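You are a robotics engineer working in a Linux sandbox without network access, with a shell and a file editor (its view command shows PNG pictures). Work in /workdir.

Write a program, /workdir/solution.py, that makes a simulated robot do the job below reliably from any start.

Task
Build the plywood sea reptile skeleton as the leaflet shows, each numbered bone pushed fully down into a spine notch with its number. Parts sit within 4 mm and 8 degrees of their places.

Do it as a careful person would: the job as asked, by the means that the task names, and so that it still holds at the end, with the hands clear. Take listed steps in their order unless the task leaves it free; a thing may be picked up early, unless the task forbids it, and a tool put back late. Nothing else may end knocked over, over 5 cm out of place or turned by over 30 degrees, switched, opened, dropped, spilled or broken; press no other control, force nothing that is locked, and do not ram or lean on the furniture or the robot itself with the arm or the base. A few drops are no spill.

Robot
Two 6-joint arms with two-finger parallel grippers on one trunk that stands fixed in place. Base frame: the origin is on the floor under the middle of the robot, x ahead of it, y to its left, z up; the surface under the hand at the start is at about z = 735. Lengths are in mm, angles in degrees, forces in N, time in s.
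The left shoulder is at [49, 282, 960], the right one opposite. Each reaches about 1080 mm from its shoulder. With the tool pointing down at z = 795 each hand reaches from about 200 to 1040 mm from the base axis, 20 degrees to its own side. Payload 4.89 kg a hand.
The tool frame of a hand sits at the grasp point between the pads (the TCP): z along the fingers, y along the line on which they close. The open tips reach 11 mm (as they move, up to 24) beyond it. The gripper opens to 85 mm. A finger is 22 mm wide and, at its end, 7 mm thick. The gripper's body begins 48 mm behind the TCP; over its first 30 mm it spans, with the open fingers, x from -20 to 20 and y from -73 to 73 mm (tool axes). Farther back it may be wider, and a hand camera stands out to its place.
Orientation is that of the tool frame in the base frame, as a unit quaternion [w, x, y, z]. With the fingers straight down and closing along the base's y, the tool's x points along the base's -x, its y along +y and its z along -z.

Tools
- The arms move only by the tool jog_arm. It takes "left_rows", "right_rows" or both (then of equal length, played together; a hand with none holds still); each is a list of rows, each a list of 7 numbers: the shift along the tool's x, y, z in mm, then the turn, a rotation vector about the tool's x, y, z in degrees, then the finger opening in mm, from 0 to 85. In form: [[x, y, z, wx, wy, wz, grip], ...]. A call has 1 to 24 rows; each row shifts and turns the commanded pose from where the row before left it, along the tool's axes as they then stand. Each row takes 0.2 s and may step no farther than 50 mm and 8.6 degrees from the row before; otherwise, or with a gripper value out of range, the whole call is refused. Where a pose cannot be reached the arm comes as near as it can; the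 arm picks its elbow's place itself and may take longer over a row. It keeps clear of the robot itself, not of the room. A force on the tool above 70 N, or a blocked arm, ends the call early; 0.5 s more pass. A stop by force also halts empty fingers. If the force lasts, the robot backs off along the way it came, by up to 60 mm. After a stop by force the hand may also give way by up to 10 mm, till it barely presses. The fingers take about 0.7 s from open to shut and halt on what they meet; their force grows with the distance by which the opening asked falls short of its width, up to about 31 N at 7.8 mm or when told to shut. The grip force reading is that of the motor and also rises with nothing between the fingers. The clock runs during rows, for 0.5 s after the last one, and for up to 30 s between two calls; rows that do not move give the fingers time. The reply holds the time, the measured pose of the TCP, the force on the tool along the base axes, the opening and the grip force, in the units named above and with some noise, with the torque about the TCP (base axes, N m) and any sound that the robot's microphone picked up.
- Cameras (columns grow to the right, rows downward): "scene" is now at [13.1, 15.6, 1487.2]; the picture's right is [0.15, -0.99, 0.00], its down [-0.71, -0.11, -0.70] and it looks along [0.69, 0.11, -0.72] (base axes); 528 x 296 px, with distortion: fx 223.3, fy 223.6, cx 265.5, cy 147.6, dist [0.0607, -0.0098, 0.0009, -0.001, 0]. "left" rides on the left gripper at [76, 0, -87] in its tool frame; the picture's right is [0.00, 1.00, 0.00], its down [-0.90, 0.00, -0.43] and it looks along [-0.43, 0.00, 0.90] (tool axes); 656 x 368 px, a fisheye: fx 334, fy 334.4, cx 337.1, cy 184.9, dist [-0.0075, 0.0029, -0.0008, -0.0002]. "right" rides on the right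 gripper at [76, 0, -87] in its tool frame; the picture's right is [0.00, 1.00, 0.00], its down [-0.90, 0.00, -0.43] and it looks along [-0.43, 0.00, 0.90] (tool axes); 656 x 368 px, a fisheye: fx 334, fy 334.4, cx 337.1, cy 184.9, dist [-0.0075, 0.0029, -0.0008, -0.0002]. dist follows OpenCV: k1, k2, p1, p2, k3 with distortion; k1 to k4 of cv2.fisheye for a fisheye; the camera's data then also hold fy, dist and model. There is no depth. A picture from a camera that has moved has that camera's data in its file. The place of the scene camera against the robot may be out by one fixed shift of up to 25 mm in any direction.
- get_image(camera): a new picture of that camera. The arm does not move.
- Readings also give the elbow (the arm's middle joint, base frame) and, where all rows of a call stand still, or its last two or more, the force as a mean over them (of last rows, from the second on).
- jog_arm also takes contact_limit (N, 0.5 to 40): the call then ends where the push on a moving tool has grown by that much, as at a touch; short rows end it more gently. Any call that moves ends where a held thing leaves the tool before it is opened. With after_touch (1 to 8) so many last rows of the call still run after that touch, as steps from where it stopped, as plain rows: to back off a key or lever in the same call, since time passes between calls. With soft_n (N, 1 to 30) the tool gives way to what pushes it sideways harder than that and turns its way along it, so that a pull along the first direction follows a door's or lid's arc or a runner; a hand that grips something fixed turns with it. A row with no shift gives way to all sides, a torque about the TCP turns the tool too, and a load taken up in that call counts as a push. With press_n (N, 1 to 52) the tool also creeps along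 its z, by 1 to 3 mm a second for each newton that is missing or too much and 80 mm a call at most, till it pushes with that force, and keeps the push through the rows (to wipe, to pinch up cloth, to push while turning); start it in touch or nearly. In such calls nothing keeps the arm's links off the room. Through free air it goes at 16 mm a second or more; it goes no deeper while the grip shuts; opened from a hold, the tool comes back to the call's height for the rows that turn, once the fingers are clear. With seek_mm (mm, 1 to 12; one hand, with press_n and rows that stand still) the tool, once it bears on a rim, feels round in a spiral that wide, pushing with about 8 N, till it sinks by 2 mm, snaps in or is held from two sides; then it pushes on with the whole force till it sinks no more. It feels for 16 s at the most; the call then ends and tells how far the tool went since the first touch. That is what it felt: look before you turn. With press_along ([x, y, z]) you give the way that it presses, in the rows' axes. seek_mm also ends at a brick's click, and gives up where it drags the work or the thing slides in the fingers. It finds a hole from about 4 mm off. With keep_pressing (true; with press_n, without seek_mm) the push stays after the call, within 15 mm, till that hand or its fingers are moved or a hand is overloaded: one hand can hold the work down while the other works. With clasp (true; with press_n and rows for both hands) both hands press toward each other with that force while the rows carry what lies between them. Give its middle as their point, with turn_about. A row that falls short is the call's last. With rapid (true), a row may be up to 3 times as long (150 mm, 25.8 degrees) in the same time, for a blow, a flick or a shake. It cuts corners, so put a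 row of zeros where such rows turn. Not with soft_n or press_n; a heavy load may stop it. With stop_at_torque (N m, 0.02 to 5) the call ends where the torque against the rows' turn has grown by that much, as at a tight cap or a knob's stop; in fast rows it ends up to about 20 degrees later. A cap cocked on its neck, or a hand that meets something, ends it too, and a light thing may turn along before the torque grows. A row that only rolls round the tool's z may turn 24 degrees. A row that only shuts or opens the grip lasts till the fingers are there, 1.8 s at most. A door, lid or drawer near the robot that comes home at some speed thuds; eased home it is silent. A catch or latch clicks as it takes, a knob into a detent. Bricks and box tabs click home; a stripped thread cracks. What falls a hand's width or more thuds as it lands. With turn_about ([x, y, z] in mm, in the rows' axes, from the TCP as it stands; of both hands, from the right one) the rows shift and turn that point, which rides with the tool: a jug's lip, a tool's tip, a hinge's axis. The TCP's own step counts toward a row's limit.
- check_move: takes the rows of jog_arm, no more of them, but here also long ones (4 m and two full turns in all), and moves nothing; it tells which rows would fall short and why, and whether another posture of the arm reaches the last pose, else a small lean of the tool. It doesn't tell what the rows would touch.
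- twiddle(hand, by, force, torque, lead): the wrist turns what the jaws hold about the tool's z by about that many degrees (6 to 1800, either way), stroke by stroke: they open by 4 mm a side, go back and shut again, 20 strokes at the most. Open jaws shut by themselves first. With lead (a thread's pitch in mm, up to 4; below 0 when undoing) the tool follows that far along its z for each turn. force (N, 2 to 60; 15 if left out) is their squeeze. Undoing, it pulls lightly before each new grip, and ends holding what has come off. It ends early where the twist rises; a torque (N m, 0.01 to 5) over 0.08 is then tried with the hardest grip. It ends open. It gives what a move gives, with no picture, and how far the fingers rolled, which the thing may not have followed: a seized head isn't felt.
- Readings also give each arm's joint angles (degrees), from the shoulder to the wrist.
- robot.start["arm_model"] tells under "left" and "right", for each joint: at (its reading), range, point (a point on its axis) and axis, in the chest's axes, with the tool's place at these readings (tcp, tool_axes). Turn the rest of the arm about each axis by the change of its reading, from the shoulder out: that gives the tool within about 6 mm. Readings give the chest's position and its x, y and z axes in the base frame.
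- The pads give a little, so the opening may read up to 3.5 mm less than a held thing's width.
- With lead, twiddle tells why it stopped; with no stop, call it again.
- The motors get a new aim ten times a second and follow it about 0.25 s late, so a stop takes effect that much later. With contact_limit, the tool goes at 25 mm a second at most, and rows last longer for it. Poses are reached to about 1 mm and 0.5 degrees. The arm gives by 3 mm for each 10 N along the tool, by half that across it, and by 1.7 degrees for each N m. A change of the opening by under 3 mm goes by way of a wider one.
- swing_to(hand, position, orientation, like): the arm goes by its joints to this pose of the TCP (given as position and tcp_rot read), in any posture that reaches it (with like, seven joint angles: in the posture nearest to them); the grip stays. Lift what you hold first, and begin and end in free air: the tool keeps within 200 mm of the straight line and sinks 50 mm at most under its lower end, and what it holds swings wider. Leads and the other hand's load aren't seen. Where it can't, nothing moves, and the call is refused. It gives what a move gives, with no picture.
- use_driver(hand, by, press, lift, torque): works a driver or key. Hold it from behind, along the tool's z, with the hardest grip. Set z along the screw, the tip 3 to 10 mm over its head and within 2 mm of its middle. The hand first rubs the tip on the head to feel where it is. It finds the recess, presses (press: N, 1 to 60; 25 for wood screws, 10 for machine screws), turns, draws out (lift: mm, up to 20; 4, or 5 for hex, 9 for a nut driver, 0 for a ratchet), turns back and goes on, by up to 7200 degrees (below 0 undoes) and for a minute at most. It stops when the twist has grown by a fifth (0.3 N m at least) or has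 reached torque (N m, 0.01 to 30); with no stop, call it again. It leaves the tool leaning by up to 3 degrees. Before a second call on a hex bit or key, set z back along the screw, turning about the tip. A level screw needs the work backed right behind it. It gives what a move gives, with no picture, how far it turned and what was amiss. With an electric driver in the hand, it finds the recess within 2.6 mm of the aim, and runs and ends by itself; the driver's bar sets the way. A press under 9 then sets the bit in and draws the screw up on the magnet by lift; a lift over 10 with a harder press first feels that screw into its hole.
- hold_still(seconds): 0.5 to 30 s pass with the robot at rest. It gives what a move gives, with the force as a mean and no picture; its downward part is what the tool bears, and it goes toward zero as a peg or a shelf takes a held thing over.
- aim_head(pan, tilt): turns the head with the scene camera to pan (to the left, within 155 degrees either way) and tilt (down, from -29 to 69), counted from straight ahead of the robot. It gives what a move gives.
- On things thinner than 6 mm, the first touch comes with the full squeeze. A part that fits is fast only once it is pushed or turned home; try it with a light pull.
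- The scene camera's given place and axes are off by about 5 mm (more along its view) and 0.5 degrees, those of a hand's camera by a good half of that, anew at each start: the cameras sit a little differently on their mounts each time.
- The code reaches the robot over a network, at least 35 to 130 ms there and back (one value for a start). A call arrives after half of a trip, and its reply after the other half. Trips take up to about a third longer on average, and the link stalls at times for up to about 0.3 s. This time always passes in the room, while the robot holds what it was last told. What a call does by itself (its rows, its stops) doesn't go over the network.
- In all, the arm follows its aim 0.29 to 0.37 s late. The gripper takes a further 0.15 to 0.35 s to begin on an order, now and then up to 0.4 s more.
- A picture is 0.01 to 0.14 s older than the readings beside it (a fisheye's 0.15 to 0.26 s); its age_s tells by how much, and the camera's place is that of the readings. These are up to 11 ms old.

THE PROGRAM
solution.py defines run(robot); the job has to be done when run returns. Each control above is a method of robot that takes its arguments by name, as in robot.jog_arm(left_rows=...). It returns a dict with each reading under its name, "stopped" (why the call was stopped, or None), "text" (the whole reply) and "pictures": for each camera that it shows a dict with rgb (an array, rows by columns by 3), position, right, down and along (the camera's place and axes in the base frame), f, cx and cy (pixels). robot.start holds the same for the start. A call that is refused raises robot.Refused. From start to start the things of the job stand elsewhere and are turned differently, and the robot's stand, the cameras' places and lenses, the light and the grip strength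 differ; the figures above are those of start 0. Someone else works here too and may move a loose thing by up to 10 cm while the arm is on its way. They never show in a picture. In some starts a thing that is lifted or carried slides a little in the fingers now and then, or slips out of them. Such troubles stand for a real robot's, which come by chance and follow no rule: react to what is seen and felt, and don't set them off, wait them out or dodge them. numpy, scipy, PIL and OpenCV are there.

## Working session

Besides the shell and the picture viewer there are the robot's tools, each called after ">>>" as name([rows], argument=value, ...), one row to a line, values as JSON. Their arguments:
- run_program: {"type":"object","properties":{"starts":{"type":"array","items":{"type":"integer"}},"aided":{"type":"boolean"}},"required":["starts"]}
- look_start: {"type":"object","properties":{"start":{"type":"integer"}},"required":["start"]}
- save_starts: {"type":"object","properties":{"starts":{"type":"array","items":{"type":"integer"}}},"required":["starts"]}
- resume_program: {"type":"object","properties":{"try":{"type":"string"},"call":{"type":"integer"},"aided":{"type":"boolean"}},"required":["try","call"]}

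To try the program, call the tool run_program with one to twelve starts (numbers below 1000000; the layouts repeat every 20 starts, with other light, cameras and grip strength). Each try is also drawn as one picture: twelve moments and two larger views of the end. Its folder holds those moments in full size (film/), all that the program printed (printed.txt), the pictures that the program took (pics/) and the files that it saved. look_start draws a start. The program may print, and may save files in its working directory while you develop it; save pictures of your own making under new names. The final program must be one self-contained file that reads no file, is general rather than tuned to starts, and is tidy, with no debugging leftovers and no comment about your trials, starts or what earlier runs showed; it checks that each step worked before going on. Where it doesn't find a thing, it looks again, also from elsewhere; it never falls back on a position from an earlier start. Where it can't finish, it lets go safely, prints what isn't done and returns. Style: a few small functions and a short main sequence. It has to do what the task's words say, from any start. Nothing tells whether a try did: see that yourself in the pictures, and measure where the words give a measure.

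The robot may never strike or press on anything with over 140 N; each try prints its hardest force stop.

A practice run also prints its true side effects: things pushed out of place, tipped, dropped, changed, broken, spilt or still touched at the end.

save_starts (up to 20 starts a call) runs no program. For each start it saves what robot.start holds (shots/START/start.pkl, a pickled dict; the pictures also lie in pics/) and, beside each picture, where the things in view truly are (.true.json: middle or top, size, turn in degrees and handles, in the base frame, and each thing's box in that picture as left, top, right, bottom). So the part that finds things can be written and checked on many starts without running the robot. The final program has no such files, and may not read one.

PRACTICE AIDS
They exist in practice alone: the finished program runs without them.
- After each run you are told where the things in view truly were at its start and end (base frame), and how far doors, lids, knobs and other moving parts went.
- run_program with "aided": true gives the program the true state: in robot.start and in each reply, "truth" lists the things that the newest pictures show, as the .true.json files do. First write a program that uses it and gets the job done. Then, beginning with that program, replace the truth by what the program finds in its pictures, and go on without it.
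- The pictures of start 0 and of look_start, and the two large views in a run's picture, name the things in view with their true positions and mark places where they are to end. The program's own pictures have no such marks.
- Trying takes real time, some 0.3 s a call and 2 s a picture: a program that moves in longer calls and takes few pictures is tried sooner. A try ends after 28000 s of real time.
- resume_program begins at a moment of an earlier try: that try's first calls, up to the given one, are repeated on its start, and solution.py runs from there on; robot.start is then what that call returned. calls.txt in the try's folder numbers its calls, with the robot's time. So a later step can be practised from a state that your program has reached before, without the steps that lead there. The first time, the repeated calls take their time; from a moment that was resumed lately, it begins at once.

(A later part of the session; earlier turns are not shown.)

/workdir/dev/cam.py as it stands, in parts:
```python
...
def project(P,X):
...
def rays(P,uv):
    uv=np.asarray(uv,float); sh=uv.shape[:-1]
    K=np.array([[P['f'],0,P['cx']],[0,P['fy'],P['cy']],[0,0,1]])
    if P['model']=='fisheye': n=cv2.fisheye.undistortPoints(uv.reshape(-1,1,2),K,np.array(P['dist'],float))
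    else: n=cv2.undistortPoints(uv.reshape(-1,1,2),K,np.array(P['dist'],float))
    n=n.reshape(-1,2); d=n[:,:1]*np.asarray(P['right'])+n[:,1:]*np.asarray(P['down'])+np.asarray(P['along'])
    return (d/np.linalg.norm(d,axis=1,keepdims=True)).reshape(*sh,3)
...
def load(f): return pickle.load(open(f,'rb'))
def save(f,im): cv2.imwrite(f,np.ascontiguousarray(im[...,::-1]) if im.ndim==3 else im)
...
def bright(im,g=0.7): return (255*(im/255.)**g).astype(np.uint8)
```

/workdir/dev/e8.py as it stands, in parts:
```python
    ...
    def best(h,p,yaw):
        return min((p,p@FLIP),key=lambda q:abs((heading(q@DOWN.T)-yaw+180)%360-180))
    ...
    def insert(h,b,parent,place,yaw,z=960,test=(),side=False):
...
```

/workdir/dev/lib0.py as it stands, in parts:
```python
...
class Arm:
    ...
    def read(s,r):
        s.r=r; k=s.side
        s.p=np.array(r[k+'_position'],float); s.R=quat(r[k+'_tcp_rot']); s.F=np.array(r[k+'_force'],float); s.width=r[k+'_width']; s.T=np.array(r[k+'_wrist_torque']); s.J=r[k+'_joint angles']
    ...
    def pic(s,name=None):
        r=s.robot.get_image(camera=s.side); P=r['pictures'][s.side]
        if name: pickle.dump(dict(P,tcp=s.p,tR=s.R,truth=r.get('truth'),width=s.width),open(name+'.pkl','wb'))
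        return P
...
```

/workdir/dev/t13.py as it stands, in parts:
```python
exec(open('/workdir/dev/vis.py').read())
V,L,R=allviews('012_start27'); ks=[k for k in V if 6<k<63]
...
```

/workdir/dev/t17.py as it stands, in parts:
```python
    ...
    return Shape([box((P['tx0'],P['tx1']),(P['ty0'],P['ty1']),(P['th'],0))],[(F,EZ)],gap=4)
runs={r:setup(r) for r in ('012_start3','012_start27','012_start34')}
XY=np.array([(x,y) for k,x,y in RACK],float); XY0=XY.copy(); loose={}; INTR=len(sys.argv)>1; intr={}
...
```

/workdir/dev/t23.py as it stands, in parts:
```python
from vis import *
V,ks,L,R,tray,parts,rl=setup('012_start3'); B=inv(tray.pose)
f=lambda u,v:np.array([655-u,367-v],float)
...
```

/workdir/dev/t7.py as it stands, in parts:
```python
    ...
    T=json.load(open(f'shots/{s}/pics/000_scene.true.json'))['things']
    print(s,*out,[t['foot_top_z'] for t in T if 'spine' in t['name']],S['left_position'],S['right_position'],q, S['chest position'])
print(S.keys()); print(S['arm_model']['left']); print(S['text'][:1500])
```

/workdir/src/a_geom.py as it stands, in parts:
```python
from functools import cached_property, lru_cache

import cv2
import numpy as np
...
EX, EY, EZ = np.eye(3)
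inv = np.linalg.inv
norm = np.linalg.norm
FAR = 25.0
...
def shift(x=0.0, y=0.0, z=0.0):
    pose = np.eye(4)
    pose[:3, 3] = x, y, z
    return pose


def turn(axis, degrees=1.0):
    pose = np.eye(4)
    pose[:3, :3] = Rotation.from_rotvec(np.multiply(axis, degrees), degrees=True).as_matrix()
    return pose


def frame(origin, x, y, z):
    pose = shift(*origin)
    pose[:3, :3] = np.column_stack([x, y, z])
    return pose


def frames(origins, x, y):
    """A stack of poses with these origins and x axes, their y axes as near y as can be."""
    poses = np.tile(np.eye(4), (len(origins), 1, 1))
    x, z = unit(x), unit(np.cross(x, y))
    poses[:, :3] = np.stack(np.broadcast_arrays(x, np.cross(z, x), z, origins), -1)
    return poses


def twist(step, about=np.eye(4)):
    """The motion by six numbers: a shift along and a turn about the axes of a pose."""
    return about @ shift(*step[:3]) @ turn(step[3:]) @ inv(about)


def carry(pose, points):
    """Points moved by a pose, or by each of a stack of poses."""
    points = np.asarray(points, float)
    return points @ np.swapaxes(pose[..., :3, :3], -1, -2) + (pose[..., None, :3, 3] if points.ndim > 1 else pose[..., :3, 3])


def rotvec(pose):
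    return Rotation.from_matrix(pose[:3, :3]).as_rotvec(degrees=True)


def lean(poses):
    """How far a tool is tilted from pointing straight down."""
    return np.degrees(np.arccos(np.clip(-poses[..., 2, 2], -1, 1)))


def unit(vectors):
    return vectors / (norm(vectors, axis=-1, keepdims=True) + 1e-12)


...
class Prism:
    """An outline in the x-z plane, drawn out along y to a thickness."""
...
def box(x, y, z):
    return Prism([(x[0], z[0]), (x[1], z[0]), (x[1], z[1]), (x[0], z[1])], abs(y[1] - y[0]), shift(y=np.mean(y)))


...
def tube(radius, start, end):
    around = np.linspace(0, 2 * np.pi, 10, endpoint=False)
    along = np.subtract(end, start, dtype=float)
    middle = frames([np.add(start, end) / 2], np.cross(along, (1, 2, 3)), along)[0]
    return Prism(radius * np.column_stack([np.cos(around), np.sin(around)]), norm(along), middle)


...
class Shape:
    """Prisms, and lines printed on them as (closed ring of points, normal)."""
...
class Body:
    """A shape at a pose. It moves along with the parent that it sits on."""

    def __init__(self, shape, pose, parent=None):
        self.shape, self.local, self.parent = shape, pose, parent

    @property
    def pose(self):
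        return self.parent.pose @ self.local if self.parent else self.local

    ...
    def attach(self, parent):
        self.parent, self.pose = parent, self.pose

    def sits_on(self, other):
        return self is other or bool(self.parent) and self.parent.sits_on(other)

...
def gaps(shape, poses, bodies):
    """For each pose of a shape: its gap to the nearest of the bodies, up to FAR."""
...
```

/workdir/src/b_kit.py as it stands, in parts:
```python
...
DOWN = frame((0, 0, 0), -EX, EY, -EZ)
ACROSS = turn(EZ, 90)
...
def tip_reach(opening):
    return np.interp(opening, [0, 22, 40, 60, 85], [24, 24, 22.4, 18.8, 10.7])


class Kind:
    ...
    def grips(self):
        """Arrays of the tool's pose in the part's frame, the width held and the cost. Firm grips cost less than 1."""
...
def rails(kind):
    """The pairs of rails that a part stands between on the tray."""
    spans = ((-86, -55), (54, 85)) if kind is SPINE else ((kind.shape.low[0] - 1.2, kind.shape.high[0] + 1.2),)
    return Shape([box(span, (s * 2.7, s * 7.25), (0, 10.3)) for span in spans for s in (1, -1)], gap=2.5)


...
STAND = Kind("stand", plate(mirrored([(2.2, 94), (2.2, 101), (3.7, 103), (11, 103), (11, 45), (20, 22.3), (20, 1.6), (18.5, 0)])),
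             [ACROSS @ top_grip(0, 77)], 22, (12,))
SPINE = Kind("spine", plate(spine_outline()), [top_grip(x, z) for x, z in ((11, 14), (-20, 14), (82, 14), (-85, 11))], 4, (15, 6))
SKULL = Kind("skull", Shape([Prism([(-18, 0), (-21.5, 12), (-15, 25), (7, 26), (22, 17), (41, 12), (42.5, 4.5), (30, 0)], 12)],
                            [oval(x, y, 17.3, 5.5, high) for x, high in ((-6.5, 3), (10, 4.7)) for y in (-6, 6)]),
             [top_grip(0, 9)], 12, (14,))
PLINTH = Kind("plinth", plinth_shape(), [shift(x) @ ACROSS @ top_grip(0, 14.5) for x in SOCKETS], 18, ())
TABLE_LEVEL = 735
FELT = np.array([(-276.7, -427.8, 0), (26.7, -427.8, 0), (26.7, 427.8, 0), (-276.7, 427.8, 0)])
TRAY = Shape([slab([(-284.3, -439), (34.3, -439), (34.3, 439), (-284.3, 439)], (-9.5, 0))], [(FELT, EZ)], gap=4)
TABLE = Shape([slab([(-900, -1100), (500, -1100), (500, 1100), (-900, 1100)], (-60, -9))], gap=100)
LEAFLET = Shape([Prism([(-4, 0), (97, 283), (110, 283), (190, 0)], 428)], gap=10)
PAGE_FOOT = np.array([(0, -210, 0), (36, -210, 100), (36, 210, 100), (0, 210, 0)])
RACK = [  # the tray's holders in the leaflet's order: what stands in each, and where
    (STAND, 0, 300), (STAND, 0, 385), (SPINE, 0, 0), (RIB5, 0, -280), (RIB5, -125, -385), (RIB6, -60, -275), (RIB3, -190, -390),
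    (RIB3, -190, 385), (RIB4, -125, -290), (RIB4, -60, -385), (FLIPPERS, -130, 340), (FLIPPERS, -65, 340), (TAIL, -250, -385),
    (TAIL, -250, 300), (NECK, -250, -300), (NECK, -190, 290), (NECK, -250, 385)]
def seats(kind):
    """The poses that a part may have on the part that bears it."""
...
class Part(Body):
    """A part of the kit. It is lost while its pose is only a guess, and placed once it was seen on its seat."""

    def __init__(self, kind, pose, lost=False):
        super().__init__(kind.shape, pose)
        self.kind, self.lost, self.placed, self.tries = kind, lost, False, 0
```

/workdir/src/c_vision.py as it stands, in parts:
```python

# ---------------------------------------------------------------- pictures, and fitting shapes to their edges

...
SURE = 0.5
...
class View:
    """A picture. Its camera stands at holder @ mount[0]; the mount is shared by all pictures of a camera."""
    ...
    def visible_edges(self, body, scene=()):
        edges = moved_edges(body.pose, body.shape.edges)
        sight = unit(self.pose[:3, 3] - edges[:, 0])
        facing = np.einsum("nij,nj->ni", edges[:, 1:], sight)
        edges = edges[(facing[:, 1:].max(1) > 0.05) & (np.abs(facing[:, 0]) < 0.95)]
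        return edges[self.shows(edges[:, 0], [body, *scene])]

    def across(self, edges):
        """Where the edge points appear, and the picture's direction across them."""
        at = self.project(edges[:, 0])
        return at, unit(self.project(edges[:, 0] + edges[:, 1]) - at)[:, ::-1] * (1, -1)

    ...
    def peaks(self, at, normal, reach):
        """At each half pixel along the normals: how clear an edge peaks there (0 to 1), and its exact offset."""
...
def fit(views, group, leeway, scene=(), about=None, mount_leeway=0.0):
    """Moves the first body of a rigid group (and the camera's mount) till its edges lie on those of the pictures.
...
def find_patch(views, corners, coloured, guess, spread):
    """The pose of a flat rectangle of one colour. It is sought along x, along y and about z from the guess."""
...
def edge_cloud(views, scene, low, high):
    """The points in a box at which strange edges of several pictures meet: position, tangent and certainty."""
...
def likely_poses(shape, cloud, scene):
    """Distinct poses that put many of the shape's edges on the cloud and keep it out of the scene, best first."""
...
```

```bash
cd /workdir && sed -i 's/    """A shape at a pose. It moves along with the parent that it sits on."""/    """A shape at a pose. It moves along with the parent that it sits on."""\n\n    lost = False/' src/a_geom.py && cat > src/d_arm.py <<'E'


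# ---------------------------------------------------------------- the hands

CAMERA = shift(76.3, 0, -86.6) @ turn(EY, -25.5) @ frame((0, 0, 0), EY, -EX, EZ)
WRIST = Shape([tube(45, (-145, 0, 0), (45, 0, 0)), tube(45, (-100, -45, 0), (-100, 175, 0))], gap=25)
FOREARM = Shape([tube(50, (0, 0, 0), (440, 0, 0))], gap=25)
ROLL = 145


class Trouble(Exception):
    """A step did not work out."""


def gripper(opening, camera=True):
    return gripper_shape(round(np.clip(opening, 0, 85) / 2), camera)


@lru_cache(None)
def gripper_shape(h, camera):
    """The gripper with its fingers h from the middle, and its camera, in the tool frame."""
    tip = tip_reach(2 * h)
    prisms = [box((-20, 20), (-42, 42), (-80, -48)), box((-42, 42), (-45, 45), (-290, -80)), box((-66, -42), (-22, 22), (-165, -100))]
    prisms += [box((42, 100), (-25, 25), (-135, -80))] * camera
    for s in (1, -1):
        prisms += [Prism([(s * y, z) for y, z in outline], width, ACROSS) for width, outline in (
            (22, [(h, tip), (h + 7, tip), (h + 7, tip - 38), (h, tip - 38)]),
            (15, [(h + 7, tip - 5), (h + 12, tip - 5), (h + 13.5, tip - 40), (h + 7, tip - 40)]),
            (30, [(h + 1, tip - 38), (h + 14, tip - 39), (h + 31, tip - 46), (66 + h / 6, -68), (66, -92), (8, -92)]),
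            (39, [(h + 1, tip - 62), (h + 18, tip - 62), (28, -85), (6, -85)]))]
    return Shape(prisms, gap=8)


def sight_pose(point, yaw, tilt, distance):
    """The tool's pose for looking at a point along this heading, tilted so far from straight down."""
    line = shift(*point) @ turn(EZ, yaw) @ turn(EY, -tilt) @ shift(z=distance)
    return line @ turn(EY, 15) @ DOWN @ shift(*-CAMERA[:3, 3])


class Hand(Body):
    def __init__(self, robot, side):
        super().__init__(None, np.eye(4))
        self.robot, self.side, self.sign = robot, side, 1 if side == "left" else -1
        self.shoulder = robot.start["arm_model"][side]["point"][0] + np.array(robot.start["chest position"])
        self.mount, self.opening, self.other, self.load, self.span = [CAMERA], 85.0, None, None, 0
        self.note(robot.start)

    def limbs(self, poses):
        """For a stack of tool poses: the poses of wrist and forearm, and the last joint's turn (180 if out of reach)."""
        joint = carry(poses, (0, 0, -242)) - self.shoulder
        swing = np.arctan2(joint[:, 1:2], joint[:, :1]) + self.sign * np.arcsin(134 / np.maximum(norm(joint[:, :2], axis=1), 134))[:, None]
        out, side = np.cos(swing) * EX + np.sin(swing) * EY, np.cos(swing) * EY - np.sin(swing) * EX
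        link = np.cross(poses[:, :3, 2], side)
        end = joint - 100 * unit(link) + self.sign * 127 * side
        radius, height = (end * out).sum(1, keepdims=True), end[:, 2:]
        stretch = np.hypot(radius, height)
        rise = np.arctan2(height, radius) + np.arccos(np.minimum((425 ** 2 - 392 ** 2 + stretch ** 2) / (850 * stretch), 1))
        elbow = 425 * (np.cos(rise) * out + np.sin(rise) * EZ)
        roll = np.degrees(np.arccos(np.clip(-(poses[:, :3, 0] * unit(link)).sum(1), -1, 1)))
        within = (stretch[:, 0] < 810) & (stretch[:, 0] > 170) & (norm(link, axis=1) > 0.4) & (np.minimum(joint, end)[:, 0] > 60)
        return (frames(self.shoulder + joint, link, self.sign * side), frames(self.shoulder + end, elbow - end, side),
                np.where(within, roll, 180))

    def bodies(self, pose=None):
        """The gripper, the wrist and the forearm, as they are or at another pose."""
        pose = self.pose if pose is None else pose
        wrist, forearm, _ = self.limbs(pose[None])
        return [Body(self.shape, pose), Body(WRIST, wrist[0]), Body(FOREARM, forearm[0])]

    def raised(self, pose, height):
        """A pose lifted to this height, and drawn toward the shoulder as far as the arm's reach demands."""
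        inward = unit((self.shoulder - pose[:3, 3]) * (1, 1, 0))
        poses = np.array([shift(*(d * inward + (height - pose[2, 3]) * EZ)) @ pose for d in range(0, 200, 10)])
        return poses[(self.limbs(poses)[2] < ROLL).argmax()]

    def path(self, waypoints, stride):
        """The poses on the way through the waypoints, with a halt at each. The wrist turns the way that keeps it off its stops."""
        middle, poses = turn(EZ, -20 * self.sign) @ DOWN, []
        stops = [np.concatenate([pose[:3, 3], rotvec(pose @ middle.T)]) for pose in (self.pose, *waypoints)]
        for a, b in zip(stops, stops[1:]):
            count = int(np.ceil(max(norm((b - a)[:3]) / stride, norm((b - a)[3:]) / 8, 1)))
            poses += poses[-1:] + [twist(at) @ middle for at in np.linspace(a, b, count + 1)[1:]]
        return np.array(poses)

    def note(self, reply):
        """Takes in a reply's readings, and notices when the load has left the fingers."""
        w, *axis = reply[self.side + "_tcp_rot"]
        self.local = frame(reply[self.side + "_position"], *Rotation.from_quat([*axis, w]).as_matrix().T)
        self.width = reply[self.side + "_width"]
        self.shape = gripper(self.width)
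        if self.load and (self.width < self.span - 2.5 or "left the tool" in (reply.get("stopped") or "")):
            part, self.load = self.load, None
            part.attach(None)
            part.lost = True
            raise Trouble(f"the {part.kind.name} slipped out of the {self.side} hand")

    def move(self, *waypoints, stride=None, **options):
        """Goes straight from one waypoint to the next. Returns why it stopped early, if it did."""
        poses = self.path(waypoints, stride or (30 if self.load else 45))
        steps = inv(np.concatenate([[self.pose], poses[:-1]])) @ poses
        rows = [[*step[:3, 3].tolist(), *rotvec(step).tolist(), float(self.opening)] for step in steps]
        for first in range(0, len(rows), 24):
            reply = self.robot.jog_arm(**{self.side + "_rows": rows[first:first + 24]}, **options)
            self.note(reply)
            if reply["stopped"]:
                return reply["stopped"]
        return None

    def creep(self, goal, way, distances):
        """Nears a goal along a line till it touches something. The arm moves in small jumps, so each stage mends
        only part of its sideways error."""
        for k, distance in enumerate(distances):
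            target = shift(*(-distance * way)) @ goal
            error, gain = target[:3, 3] - self.pose[:3, 3], max(1 / (k + 1), 0.4)
            step = shift(*(gain * error + (1 - gain) * (error @ way) * way))
            if self.move(step @ self.pose @ turn(rotvec(inv(self.pose) @ target), gain), contact_limit=4):
                return False
        return True

    def set_opening(self, opening):
        if opening != self.opening:
            self.opening = opening
            self.note(self.robot.jog_arm(**{self.side + "_rows": [[0, 0, 0, 0, 0, 0, float(opening)]]}))

    def picture(self):
        picture = self.robot.get_image(camera=self.side)["pictures"][self.side]
        axes = np.column_stack([picture["right"], picture["down"], picture["along"]]) @ CAMERA[:3, :3].T
        self.local = frame(self.pose[:3, 3], *Rotation.from_matrix(axes).as_matrix().T)
        return View(picture, self.pose, self.mount, [Body(gripper(self.width, camera=False), self.pose), *self.other.bodies()])
E
cat > src/e_cell.py <<'E'


# ---------------------------------------------------------------- the work cell: moving about and keeping track of things

SURVEY = [  # for the left hand: the place on the tray, and the heading, tilt and distance of the look at it
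    (-130, 340, 0, 15, 300), (-70, 340, 0, 45, 280), (-130, 340, 60, 35, 280), (-130, 250, -90, 25, 280), (-100, 100, -45, 40, 280),
    (-100, 100, 0, 0, 280), (-330, 100, -90, 20, 300), (-360, 280, 0, -5, 300), (-330, 150, 50, 25, 300)]
RING = [(0, 5, 250), (-60, 25, 250), (-120, 25, 250), (-95, 50, 270), (-45, 55, 270), (0, 35, 250), (0, 60, 290), (45, 55, 270),
        (95, 50, 270), (120, 25, 250), (60, 25, 250)]


class Cell:
    def __init__(self, robot):
        self.robot, self.hands = robot, (Hand(robot, "left"), Hand(robot, "right"))
        self.hands[0].other, self.hands[1].other = self.hands[::-1]
        self.tray = Body(TRAY, shift(800, 0, TABLE_LEVEL + 9))
        self.fixtures, self.parts = [Body(TABLE, np.eye(4), self.tray)], []

    def scene(self, *without):
        """The things whose place is known, but for these and all that sits on them."""
        things = self.fixtures + self.parts
        without += tuple(thing for thing in things if thing.lost)
        return [thing for thing in things if not any(thing.sits_on(other) for other in without)]

    def room(self, hand, poses, things, opening=None):
        """For each tool pose: the gap that the arm and its load keep from the things, negative if out of reach."""
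        poses = np.reshape(poses, (-1, 4, 4))
        wrist, forearm, roll = hand.limbs(poses)
        least, within = np.full(len(poses), -FAR), roll < ROLL
        moving = [(gripper(opening) if opening else hand.shape, poses), (WRIST, wrist), (FOREARM, forearm)]
        moving += [(hand.load.shape, poses @ hand.load.local)] if hand.load else []
        least[within] = np.min([gaps(shape, stack[within], things) for shape, stack in moving], axis=0)
        return least

    def route(self, hand, target):
        """The lowest way to a pose that keeps clear of everything, as waypoints. None if there is none."""
        things = self.scene(hand) + hand.other.bodies()
        at_start, at_end = self.room(hand, [hand.pose, target], things)
        heights = np.arange(max(hand.pose[2, 3], target[2, 3]), 1170, 25)
        routes = [[target]] + [[hand.raised(hand.pose, z), hand.raised(target, z), target] for z in heights]
        for margin, route in product((13, 5), routes if at_end > 1 else ()):
            poses = hand.path(route, margin + 2)
            leaving, coming = (norm(poses[:, :3, 3] - end[:3, 3], axis=1) < 40 for end in (hand.pose, target))
            needed = np.min([np.where(leaving, at_start - 1, margin), np.where(coming, at_end - 1, margin)], axis=0).clip(None, margin)
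            if all((self.room(hand, poses[k::4], things) >= needed[k::4]).all() for k in range(min(4, len(poses)))):
                return route
        return None

    def travel(self, hand, target):
        route = self.route(hand, target)
        if not route and not hand.other.load:
            self.park(hand.other)
            route = self.route(hand, target)
        if not route:
            raise Trouble(f"the {hand.side} hand finds no clear way")
        stopped = hand.move(*route)
        if stopped or norm(hand.pose[:3, 3] - target[:3, 3]) > 8:
            raise Trouble(f"the {hand.side} hand did not arrive: {stopped}")

    def park(self, hand):
        target = shift(430, hand.sign * 450, 1060) @ DOWN
        route = norm(hand.pose[:3, 3] - target[:3, 3]) > 10 and self.route(hand, target)
        if route:
            hand.move(*route)

    def aim(self, hand, point, sights, shun=()):
        """Brings a hand's camera to the first of these sights of a point that it can take up."""
        for sight in sights:
            pose = sight_pose(point, *sight)
            route = self.room(hand, pose, self.scene() + hand.other.bodies() + list(shun), 85)[0] > 20 and self.route(hand, pose)
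            if route and not hand.move(*route):
                hand.set_opening(85)
                return True
        return False

    def look(self, *hands):
        reply = self.robot.hold_still(seconds=0.5)
        for hand in self.hands:
            hand.note(reply)
        return [hand.picture() for hand in hands]

    def look_round(self, point, sights, enough):
        """Pictures of a point from several sides, by the nearer hand and, if those are not enough, by the other."""
        views, left = [], list(sights)
        for hand in sorted(self.hands, key=lambda hand: norm(hand.shoulder - point)):
            if len(views) < enough:
                self.park(hand.other)
                for sight in list(left):
                    if self.aim(hand, point, [sight, (*sight[:2], sight[2] + 70)]):
                        views += self.look(hand)
                        left.remove(sight)
        return views

    def find_tray(self):
        """Finds the tray by its green felt and its holders, and the leaflet that stands behind it."""
        self.fixtures.append(self.tray)
        for kind, x, y in RACK:
            self.fixtures.append(Body(rails(kind), shift(x, y) @ ACROSS, self.tray))
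            self.parts.append(Part(kind, shift(x, y, -kind.shape.low[2]) @ ACROSS, self.tray))
        views = []
        for x, y in ((640, 230), (560, 330), (720, 180)):
            for hand in self.hands:
                self.travel(hand, sight_pose((x, hand.sign * y, TABLE_LEVEL), 0, 12, 470))
                views += self.look(hand)
            self.tray.pose = find_patch(views, FELT, lambda r, g, b: (g > 1.04 * r) & (b < 1.2 * g), self.tray.pose, (90, 90, 6))
            if fit(views, self.scene()[1:], (8, 8, 3, 0.1, 0.1, 1)) > 0.42:
                break
        else:
            raise Trouble("the tray of parts is not to be seen")
        page = find_patch(views, PAGE_FOOT, lambda r, g, b: (b > 0.8 * r) & (r > 0.9 * g), self.tray.pose @ shift(85, 0, -9), (20, 40, 4))
        self.fixtures.append(Body(LEAFLET, page))
        return views

    def calibrate(self, hand):
        """Looks over the hand's half of the table, and learns from the tray how the camera sits on its mount."""
        views, rack = [], [thing for thing in self.scene() if thing.sits_on(self.tray) and thing.shape is not TABLE]
        self.park(hand.other)
        for x, y, yaw, tilt, distance in SURVEY:
            sights = [(hand.sign * yaw, tilt + more, distance) for more in (0, 15, 30)]
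            if self.aim(hand, carry(self.tray.pose, (x, hand.sign * y, 0)), sights):
                views += self.look(hand)
        if fit(views, rack, (3, 3, 2, 0.1, 0.1, 0.4), self.scene(), mount_leeway=(3, 3, 4, 0.3, 0.3, 0.3)) < SURE:
            raise Trouble(f"the {hand.side} camera's pictures don't match the tray")
        return views

    def recognise(self, part, views, cloud):
        """Tries the poses that the cloud suggests for a lost part, and keeps the one that matches the pictures best."""
        scene, rated = self.scene(), []
        cloud = cloud[np.min([thing.distance(cloud[:, :3]) for thing in scene], axis=0) > 1.5]
        for pose in islice(likely_poses(part.shape, cloud, scene), 8) if len(cloud) > 15 else ():
            trial = Body(part.shape, pose)
            rated.append((fit(views, [trial], (1.5, 1.5, 1.5, 3, 3, 3), scene), trial.pose))
        share, pose = max(rated, key=lambda pair: pair[0], default=(0, None))
        if share > 0.35:
            part.pose = pose
        part.lost = share < SURE

    def locate(self, part):
        """Looks for a lost part where it is likeliest, then farther and farther over the table."""
        spots = carry(self.tray.pose, list(product((-420, -250, -80, 90), (-480, -290, -100, 100, 290, 480), (10,))))
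        spots = [np.append(part.middle[:2], spots[0, 2])] + sorted(spots, key=lambda spot: norm(spot - part.middle))
        reach = 110 + part.shape.radius
        for spot in spots:
            for _ in range(2):
                views = self.look_round(spot, RING, 7)
                top = 200 if any(other.placed for other in self.parts if other.kind is SPINE) else 100
                self.recognise(part, views, edge_cloud(views, self.scene(), spot - (reach, reach, 16), spot + (reach, reach, top)))
                if not part.lost and norm((part.middle - spot)[:2]) < 70:
                    return
                if part.lost:
                    break
                spot, part.lost = np.append(part.middle[:2], spot[2]), True
        raise Trouble(f"the {part.kind.name} is nowhere to be seen")

    def survey(self):
        """Finds everything that the job needs."""
        views = self.find_tray()
        for hand in self.hands:
            views += self.calibrate(hand)
        plinth, skull = (Part(kind, self.tray.pose @ shift(-250), lost=True) for kind in (PLINTH, SKULL))
        self.parts = [plinth, *self.parts, skull]
        cloud = edge_cloud(views, self.scene(), self.tray.pose[:3, 3] - (540, 580, 6), self.tray.pose[:3, 3] + (230, 580, 30))
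        self.recognise(plinth, views, cloud)
        self.recognise(skull, views, cloud)
        skull.lost = True

    def confirm(self, part, views, leeway=(1.5, 1.5, 2.5, 2, 2, 2)):
        """Measures a part anew. One that isn't seen is lost; one that is off its seat is no longer placed."""
        before = part.pose
        part.lost = fit(views, [part], leeway, self.scene()) < 0.4
        if part.lost:
            part.pose = before
        if part.placed and not (part.kind is PLINTH and self.load_of(part)) and (part.lost or not part.seated()):
            for other in [other for other in self.parts if other.sits_on(part)]:
                other.placed, other.lost = False, other.lost or part.lost
                other.attach(None)

    def load_of(self, bearer):
        return [part for part in self.parts if part.parent is bearer and part.placed]

    def inspect(self):
        """Looks the model over from several sides."""
        plinth = self.parts[0]
        if plinth.placed and not plinth.lost:
            views = self.look_round(carry(plinth.pose, (0, 0, 90)), [(yaw, 55, 290) for yaw in (-70, -35, 0, 35, 70)], 4)
            for part in self.parts:
                if part.placed and not plinth.lost:
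                    self.confirm(part, views)
E
python3 - <<'E'
s=open('/workdir/src/b_kit.py').read()
a=s.index('    def __init__(self, kind, pose, lost')
s=s[:a]+'''    def __init__(self, kind, pose, parent=None, lost=False):
        super().__init__(kind.shape, pose, parent)
        self.kind, self.lost, self.placed, self.tries = kind, lost, False, 0

    def seated(self):
        """Whether it sits on one of its seats, well within what the job allows."""
        most, turned = {PLINTH: (15, 6), STAND: (2.5, 1.6)}.get(self.kind, (3, 6))
        offs = [inv(seat) @ self.local for seat in seats(self.kind)]
        return any(norm(off[:3, 3]) < most and norm(rotvec(off)) < turned for off in offs)
'''
open('/workdir/src/b_kit.py','w').write(s)
s=open('/workdir/src/a_geom.py').read().replace("lru_cache\n","lru_cache\nfrom itertools import islice, product\n",1); open('/workdir/src/a_geom.py','w').write(s)
E
cat > src/f_task.py <<'E'


# ---------------------------------------------------------------- planning a part's move

GAPE = 10
Plan = namedtuple("Plan", "hand grip span way_out bearer seat")


def approach(tool):
    """The tool's poses on its way to a grip, the farthest first."""
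    return np.array([tool @ shift(z=-d) for d in np.linspace(45 + lean(tool), 0, 6)])


def obstacles(cell, part):
    """What a hand at work on a part must keep off. Its finger tips may touch what things lie on."""
    return [Body(thing.shape, shift(z=-3) @ thing.pose) if thing.shape in (TRAY, TABLE, PLINTH.shape) else thing
            for thing in cell.scene(part)]


def way_out(cell, hand, part, grip, span):
    """The shift that gets a part free with this grip. None if the hand can't take it so."""
    tool, things = part.pose @ grip, obstacles(cell, part)
    if (gaps(gripper(span + 1), tool, [part])[0] < -0.7 or gaps(gripper(span + GAPE), approach(tool), [part]).min() < 1.5
            or any(cell.room(hand, pose, things, span + GAPE)[0] < 1.5 for pose in approach(tool)[::-1])):
        return None
    for way in (EZ, part.pose[:3, 2], unit(0.2 * EZ - tool[:3, 2] * (1, 1, 0.01))):
        steps = np.array([shift(*(d * way)) for d in range(0, 140, 4)])
        free = gaps(part.shape, steps @ part.pose, cell.scene(part))
        steps = steps[:(free > 15).argmax() + 1]
        if (free.max() > 15 and free[:len(steps)].min() > min(free[0], 1) - 1.2
                and cell.room(hand, steps @ tool, things, span).min() > 1):
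            return steps[-1]
    return None


def reachable(hand, part, grip, bearer, places, most_lean):
    """The places to which the arm reaches with this grip, the handiest first."""
    tools = bearer.pose @ places @ grip
    roll = np.maximum(hand.limbs(tools)[2], hand.limbs(shift(z=45) @ tools)[2])
    order = np.argsort(roll + norm(tools[:, :3, 3] - part.middle, axis=1))
    return places[order[((roll < ROLL - 10) & (lean(tools) < most_lean))[order]]]


def first_clear(cell, hand, part, grip, span, bearer, places):
    """The first of these places where the hand has room to put the part and to leave."""
    things = obstacles(cell, part)
    for place in places[:12]:
        tool = bearer.pose @ place @ grip
        if cell.room(hand, [*approach(tool), shift(z=15) @ tool, shift(z=35) @ tool], things, span + GAPE).min() > 3.5:
            return place
    return None


def free_seats(cell, part):
    """What bears a part in the model, and its seats there that are still free."""
    bearer = cell.tray if part.kind is PLINTH else cell.parts[0] if part.kind in (STAND, SPINE) else cell.parts[3]
    taken = [other.local[:3, 3] for other in cell.load_of(bearer)]
    return bearer, np.array([seat for seat in seats(part.kind) if all(norm(seat[:3, 3] - there) > 10 for there in taken)])


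def bench(cell, part, attitudes, drop=0):
    """Free places on the felt behind the plinth, where a part can be set down in one of these attitudes."""
    places = np.array([shift(-75, y, drop - carry(attitude, part.shape.points)[:, 2].min()) @ turn(EZ, yaw) @ attitude
                       @ shift(*-part.shape.middle * (1, 0, 0))
                       for y in range(-195, 196, 65) for yaw in range(0, 360, 45) for attitude in attitudes])
    others = [thing for thing in cell.scene(part) if thing.shape not in (TRAY, TABLE)]
    return places[gaps(part.shape, cell.tray.pose @ places, others) >= FAR]


def upright_bench(cell, part):
    """The places on the bench where a part stands so that a hand can take it on to its seat."""
    bearer, free = free_seats(cell, part)
    places, (grips, _, costs) = bench(cell, part, [np.eye(4)]), part.kind.grips
    useful = np.zeros(len(places), bool)
    for hand, grip in product(cell.hands, grips[costs < 1]):
        if not bearer.lost and not bearer.sits_on(cell.parts[0]) or len(reachable(hand, part, grip, bearer, free, 10)):
            useful |= hand.limbs(shift(z=55) @ cell.tray.pose @ places @ grip)[2] < ROLL - 20
    return places[useful]


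def grip_options(cell, part):
    """The hands and grips that may serve to pick a part up, the best first."""
    (grips, spans, costs), options = part.kind.grips, []
    tools = part.pose @ grips
    tips = np.stack([carry(tools, (0, 0, 0)) + x * tools[:, :3, 0] + s * (spans[:, None] / 2 + 9) * tools[:, :3, 1]
                     + tip_reach(spans)[:, None] * tools[:, :3, 2] for x in (-11, 11) for s in (-1, 1)], 1)
    clear = (lean(tools) < 63) & (np.min([thing.distance(tips) for thing in obstacles(cell, part)], axis=(0, 2)) > 1)
    chance = np.random.default_rng(part.tries).uniform(0, 0.3 * part.tries, len(grips))
    for hand in cell.hands:
        roll = hand.limbs(tools)[2]
        rank = costs + chance + roll / 200 + lean(tools) / 40 + norm(part.middle - hand.shoulder) / 400
        options += [(rank[k], hand, k) for k in np.flatnonzero(clear & (roll < ROLL))]
    return [option[1:] for option in sorted(options, key=lambda option: option[0])]


def plan_move(cell, part, aside=False):
    """Plans a part's next move: to its seat with a firm grip, else upright onto the bench for a better grip,
    else to its seat with any grip, else flat onto the bench."""
    (grips, spans, costs), options = part.kind.grips, grip_options(cell, part)
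    exit_with = lru_cache(None)(lambda hand, k: way_out(cell, hand, part, grips[k], spans[k]))
    choices = [(1, 10, lambda: free_seats(cell, part)), (9, 63, lambda: (cell.tray, upright_bench(cell, part))),
               (9, 100, lambda: free_seats(cell, part)),
               (9, 63, lambda: (cell.tray, bench(cell, part, [turn(EX, 90), turn(EX, -90)], drop=9)))]
    for most_cost, most_lean, destination in choices[1:2] if aside else choices:
        bearer, places = destination()
        for hand, k in options if len(places) else ():
            near = reachable(hand, part, grips[k], bearer, places, most_lean) if costs[k] < most_cost else ()
            if len(near) and exit_with(hand, k) is not None:
                seat = first_clear(cell, hand, part, grips[k], spans[k], bearer, near)
                if seat is not None:
                    return Plan(hand, grips[k], spans[k], exit_with(hand, k), bearer, seat)
    raise Trouble(f"no hand can get at the {part.kind.name}")


# ---------------------------------------------------------------- moving a part

def check_load(cell, hand, views):
    """Measures how the part sits in the fingers: it may have slid or turned there."""
    part, pads = hand.load, hand.pose @ shift(z=18)
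    if fit(views, [part], (1.5, 0.7, 3, 1, 3, 1), cell.scene(), about=pads) < 0.4:
        part.local = inv(hand.grip)
        if fit(views, [part], (4, 1, 5, 4, 10, 4), cell.scene(), about=pads) < 0.4:
            part.local = inv(hand.grip)
            raise Trouble(f"the {part.kind.name} sits askew in the fingers")


def pick(cell, part, plan):
    hand = plan.hand
    cell.travel(hand, approach(part.pose @ plan.grip)[0])
    hand.set_opening(plan.span + GAPE)
    cell.confirm(part, cell.look(hand), (1, 1, 0.7, 1, 1, 1))
    if part.lost:
        raise Trouble(f"the {part.kind.name} is not where it was")
    tool = part.pose @ plan.grip
    hand.move(tool @ shift(z=-30))
    hand.creep(tool, tool[:3, 2], (16, 7, 0))
    if norm(hand.pose[:3, 3] - tool[:3, 3]) < 6:
        hand.set_opening(0)
    if hand.opening or abs(hand.width - plan.span) > 3:
        hand.set_opening(plan.span + GAPE)
        hand.move(approach(tool)[0])
        part.lost = True
        raise Trouble(f"the {hand.side} hand got no grip on the {part.kind.name}")
    part.attach(hand)
    part.local = shift(y=-(part.local @ plan.grip)[1, 3]) @ part.local
    hand.load, hand.span, hand.grip = part, hand.width, inv(part.local)
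    hand.move(plan.way_out @ hand.pose, stride=12)
    check_load(cell, hand, cell.look(hand))


def carry_low(cell, hand, hover):
    """Takes the load low over the felt to the side of the model, so that it travels little above it."""
    part = hand.load
    low = shift(z=cell.tray.pose[2, 3] + 25 - carry(hover @ part.local, part.shape.points)[:, 2].min()) @ hover
    spots = [shift(*carry(turn(EZ, angle), (radius, 0, 0))) @ low for radius in (120, 160) for angle in range(0, 360, 30)]
    for spot in sorted(spots, key=lambda spot: norm(spot[:3, 3] - hand.pose[:3, 3]) + 2 * norm(spot[:3, 3] - low[:3, 3])):
        x, y, _ = carry(inv(cell.tray.pose) @ spot @ part.local, part.shape.middle)
        if -200 < x < 0 and abs(y) < 230 and cell.room(hand, [spot, spot + (hover - low)], cell.scene(hand)).min() > 20:
            return cell.travel(hand, spot)


def measure(cell, hand, bearer, watchers):
    views = cell.look(*watchers)
    if bearer is not cell.tray:
        before, stands = bearer.pose, cell.load_of(bearer) if bearer.kind is PLINTH else []
        if fit(views, [bearer, *stands], (1.5, 1.5, 1.5, 0.7, 1, 0.6), cell.scene()) < 0.4:
            bearer.pose = before
            raise Trouble(f"the {bearer.kind.name} is not where it was")
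    check_load(cell, hand, views)


def lower(cell, hand, bearer, seat, watchers):
    """Lets the load down onto its seat, lining it up anew before each opening. Tells whether it went in."""
    part, gates = hand.load, (2,) if bearer is cell.tray else hand.load.kind.gates
    measure(cell, hand, bearer, watchers)
    rest = bearer.pose
    for gate, stop in zip(gates, [gate + 3 for gate in gates[1:]] + [-1.5 if bearer is cell.tray else 0.5]):
        goal, down = bearer.pose @ seat @ inv(part.local), -bearer.pose[:3, 2]
        hand.creep(goal, down, (gate + 3, gate + 2))
        for _ in range(2):
            height = (goal[:3, 3] - hand.pose[:3, 3]) @ down
            if hand.creep(goal, down, np.linspace(height, stop, 4)[1:]):
                break
        if bearer is cell.tray:
            return True
        measure(cell, hand, bearer, watchers)
        if (rest @ seat - bearer.pose @ seat)[2, 3] > 2.5:
            bearer.pose = rest
            return False
    return (inv(bearer.pose @ seat) @ part.pose)[2, 3] < gates[-1] - 3.5


def put(cell, hand, bearer, seat):
    """Carries the load to a seat and lets it go there, while the other hand's camera watches from the side."""
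    part, top = hand.load, 0 if bearer is cell.tray else hand.load.kind.gates[0]

    def hover():
        return bearer.pose @ shift(z=top + 12) @ seat @ inv(part.local)

    if top:
        carry_low(cell, hand, hover())
    sights = [(hand.sign * yaw, tilt, distance) for yaw in (20, 40, 60, 85) for tilt in (58, 45) for distance in (280, 330)]
    shun = hand.bodies(hover()) + hand.bodies(shift(z=-top - 12) @ hover()) + hand.bodies(shift(z=70) @ hover())
    target = carry(bearer.pose @ seat, part.shape.middle * (0, 0, top == 0))
    watchers = [hand, hand.other] if cell.aim(hand.other, target, sights, shun) else [hand]
    cell.travel(hand, hover())
    for _ in range(4):
        if lower(cell, hand, bearer, seat, watchers):
            break
        hand.move(shift(z=top + 6 - (inv(bearer.pose @ seat) @ part.pose)[2, 3]) @ hand.pose, stride=8)
    else:
        raise Trouble(f"the {part.kind.name} does not go in")
    hand.load = None
    hand.set_opening(hand.span + GAPE)
    part.attach(bearer)
    part.local, part.placed = seat, bool(top) or part.kind is PLINTH
    hand.move(hand.pose @ shift(z=-20), stride=10)
    hand.move(hand.pose @ shift(z=-25 - lean(hand.pose)))
    views = cell.look(*watchers)
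    if top:
        cell.confirm(bearer, views, (1.5, 1.5, 1, 0.7, 0.7, 0.6))
    cell.confirm(part, views)


def move_part(cell, part, aside=False):
    part.tries += 1
    plan = plan_move(cell, part, aside)
    pick(cell, part, plan)
    put(cell, plan.hand, plan.bearer, plan.seat)


def set_down(cell, hand):
    """Gets rid of a load: on the bench if that can be done, else by opening the fingers."""
    part = hand.load
    with suppress(Trouble):
        for places in (bench(cell, part, [np.eye(4)]), bench(cell, part, [turn(EX, 90), turn(EX, -90)], drop=9)):
            near = reachable(hand, part, inv(part.local), cell.tray, places, 63)
            seat = first_clear(cell, hand, part, inv(part.local), hand.span, cell.tray, near)
            if seat is not None:
                return put(cell, hand, cell.tray, seat)
    if hand.load:
        hand.load, part.lost = None, True
        hand.set_opening(hand.span + GAPE)
        part.attach(None)


# ---------------------------------------------------------------- the job

MOST_TRIES = 9
BUILDING_SITE = Shape([box((-330, -120), (-240, 280), (-9, 60))], gap=30)


def next_part(cell):
    """The first part in the leaflet's order that can go in now. One that gives much trouble waits for the others."""
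    for stage in (cell.parts[:1], cell.parts[1:3], cell.parts[3:4], cell.parts[4:]):
        missing = [part for part in stage if not part.placed]
        if missing:
            return min((part for part in missing if part.tries < MOST_TRIES), key=lambda part: part.tries // 5, default=None)
    return None


def take_step(cell):
    """Does the next thing that is due. Returns False when nothing is left that can be done."""
    for part in cell.parts:
        if part.lost and part.tries < MOST_TRIES:
            tries, part.tries = part.tries, MOST_TRIES
            cell.locate(part)
            part.tries = tries
            if part.placed:
                cell.inspect()
    part, skull = next_part(cell), cell.parts[-1]
    if part is None:
        cell.inspect()
        return next_part(cell) is not None
    in_the_way = not skull.placed and gaps(BUILDING_SITE, cell.tray.pose, [skull])[0] < 5
    if in_the_way and part is not skull and skull.tries < 3:
        move_part(cell, skull, aside=True)
    else:
        move_part(cell, part)
    return True


def build(cell):
    shaken = False
    for _ in range(90):
        try:
            if shaken:
                cell.inspect()
            shaken = False
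            if not take_step(cell):
                return
        except Trouble as trouble:
            print("Trouble:", trouble)
            shaken = not shaken
            for hand in cell.hands:
                if hand.load:
                    set_down(cell, hand)


def run(robot):
    cell = Cell(robot)
    try:
        cell.survey()
        build(cell)
    except (Trouble, robot.Refused) as trouble:
        print("Trouble:", trouble)
    for hand in cell.hands:
        if hand.load:
            set_down(cell, hand)
        cell.park(hand)
    missing = [part.kind.name for part in cell.parts if not part.placed]
    print("Not in place: " + ", ".join(missing) if missing else "The skeleton is built.")
E
sed -i 's/^from functools/from collections import namedtuple\nfrom contextlib import suppress\nfrom functools/' src/a_geom.py
sed -i 's/self.other, self.load, self.span = \[CAMERA\], 85.0, None, None, 0/self.other = [CAMERA], 85.0, None\n        self.load, self.span, self.grip = None, 0, None/' src/d_arm.py
cat > dev/vis.py <<'E'
import sys,pickle,time,glob,json,os; sys.path.insert(0,'/workdir/dev')
from cam import save,bright,grid,load
for f_ in sorted(glob.glob('/workdir/src/*.py')): exec(compile(open(f_).read(),f_,'exec'))
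np.set_printoptions(suppress=True,precision=2,linewidth=190)
def p6(M): return np.r_[M[:3, 3], rotvec(M)]
def rundir(run): return sorted(glob.glob(f'/workdir/runs/{run}'))[-1]
def replies(run):
    f=open(rundir(run)+'/replies.pkl','rb'); out=[]
    while True:
        try: out.append(pickle.load(f))
        except Exception: return out
def unpack(r): return dict(r,pictures={k:dict(P,rgb=cv2.imdecode(P['rgb'],1)) for k,P in r['pictures'].items()})
class Fake:
    def __init__(s,start): s.start=s.last=start
    def get_image(s,camera): return s.r
def allviews(run,lo=0,hi=1e9):
    """{call number: view}, cell"""
    Rp=replies(run); rb=Fake(Rp[0][2]); cell=Cell(rb); L,R=cell.hands; out={}
    for i,(n,kw,r) in enumerate(Rp):
        if i>hi: break
        if 'left_position' in r and i>lo-4: L.note(r); R.note(r)
        if n=='get_image' and kw['camera']!='scene' and i>=lo:
            rb.r=unpack(r); h=L if kw['camera']=='left' else R; v=h.picture(); v.side=h.side; v.truth=r.get('truth'); out[i]=v
    return out,cell
def nearest(v,e,reach):
    at,n=v.across(e); c,o=v.peaks(at,n,4); w=c*np.exp(-.5*(o/reach)**2); return o[np.arange(len(o)),w.argmax(1)],w.max(1),n
def overlay(v,bodies,scene=(),k=2,flip=True,crop=True,g=0.6,pad=15):
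    im=cv2.resize(bright(v.rgb,g),None,fx=k,fy=k,interpolation=cv2.INTER_CUBIC); A=[]
    for b in bodies:
        e=v.visible_edges(b,list(scene)+list(bodies))
        if len(e)==0: continue
        o,w,n=nearest(v,e,1.0); at=(v.project(e[:,0])+0.5)*k-0.5; A.append(at)
        for p,ww in zip(at,w): cv2.circle(im,tuple(int(x) for x in np.round(p)),0 if k<3 else 1,(0,255,0) if ww>0.3 else (255,0,0),-1)
    if crop and A:
        A=np.vstack(A); l=np.maximum(A.min(0)-pad*k,0).astype(int); h=(A.max(0)+pad*k).astype(int); im=im[l[1]:h[1],l[0]:h[0]]
    return im[::-1,::-1] if flip else im
def sheet(ims,out='/workdir/v/a.png',W=1600):
    rows=[];cur=[];w=0
    for im in ims:
        im=im[:,:W]
        if w+im.shape[1]>W and cur: rows.append(cur);cur=[];w=0
        cur.append(im);w+=im.shape[1]
    rows.append(cur); out_=[]
    for r in rows:
        H=max(i.shape[0] for i in r); x=np.hstack([np.pad(i,((0,H-i.shape[0]),(0,0),(0,0))) for i in r]); out_.append(np.pad(x,((0,0),(0,W-x.shape[1]),(0,0))))
    save(out,np.vstack(out_))
def rect(v,o,a,b,ar,br,res):
    u=np.arange(ar[0],ar[1],res); w=np.arange(br[0],br[1],res)
    X=np.asarray(o,float)+u[None,:,None]*np.asarray(a,float)+w[:,None,None]*np.asarray(b,float)
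    m=v.project(X).astype(np.float32)
    return cv2.remap(v.rgb,m[...,0],m[...,1],cv2.INTER_CUBIC)
def hit(v,uv,z):
    from cam import rays
    P=dict(v.data); M=v.pose; P.update(position=M[:3,3],right=M[:3,0],down=M[:3,1],along=M[:3,2]); d=rays(P,uv)
    return M[:3,3]+d*((z-M[2,3])/d[...,2])[...,None]
def raw(v,k=1,g=0.7): return cv2.resize(bright(v.rgb,g),None,fx=k,fy=k,interpolation=cv2.INTER_CUBIC if k>1 else cv2.INTER_AREA)[::-1,::-1]
def old_setup(run):
    V,cell=allviews(run,0,63); ks=sorted(V); it=iter(ks)
    cell.travel=lambda *a:None; cell.park=lambda *a:None; cell.aim=lambda *a:True; cell.look=lambda *h:[V[next(it)]]
    return V,cell
E
cat > dev/t24.py <<'E'
from vis import *
ims=[]
for run in ('012_start3','012_start27','012_start34'):
    V,cell=old_setup(run); t=time.time(); views=cell.find_tray(); print(p6(cell.tray.pose),p6(inv(cell.tray.pose)@cell.fixtures[-1].pose),time.time()-t)
    for h in cell.hands: views+=cell.calibrate(h); print(p6(inv(CAMERA)@h.mount[0]),time.time()-t)
    o=cell.tray.pose[:3,3]; cloud=edge_cloud(views,cell.scene(),o-(540,580,6),o+(230,580,30)); print(cloud.shape,time.time()-t)
    im=np.zeros((390,585,3),np.uint8)
    for p in cloud[np.argsort(cloud[:,6])]: im[int((o[0]+230-p[0])/2),int((o[1]+580-p[1])/2)]=(255,min(255,int(p[6]*400)),0) if p[6]>.4 else (0,90,255)
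    ims+=[im,overlay(views[1],[cell.fixtures[-1]],k=1,crop=False)]
    for kind in (PLINTH,SKULL):
        p=Part(kind,np.eye(4),lost=True); cell.parts.append(p); cell.recognise(p,views,cloud); print(kind.name,p.lost,p6(p.pose),time.time()-t)
sheet(ims,W=1250)
E
./py dev/t24.py
```

```text
(no output)
```

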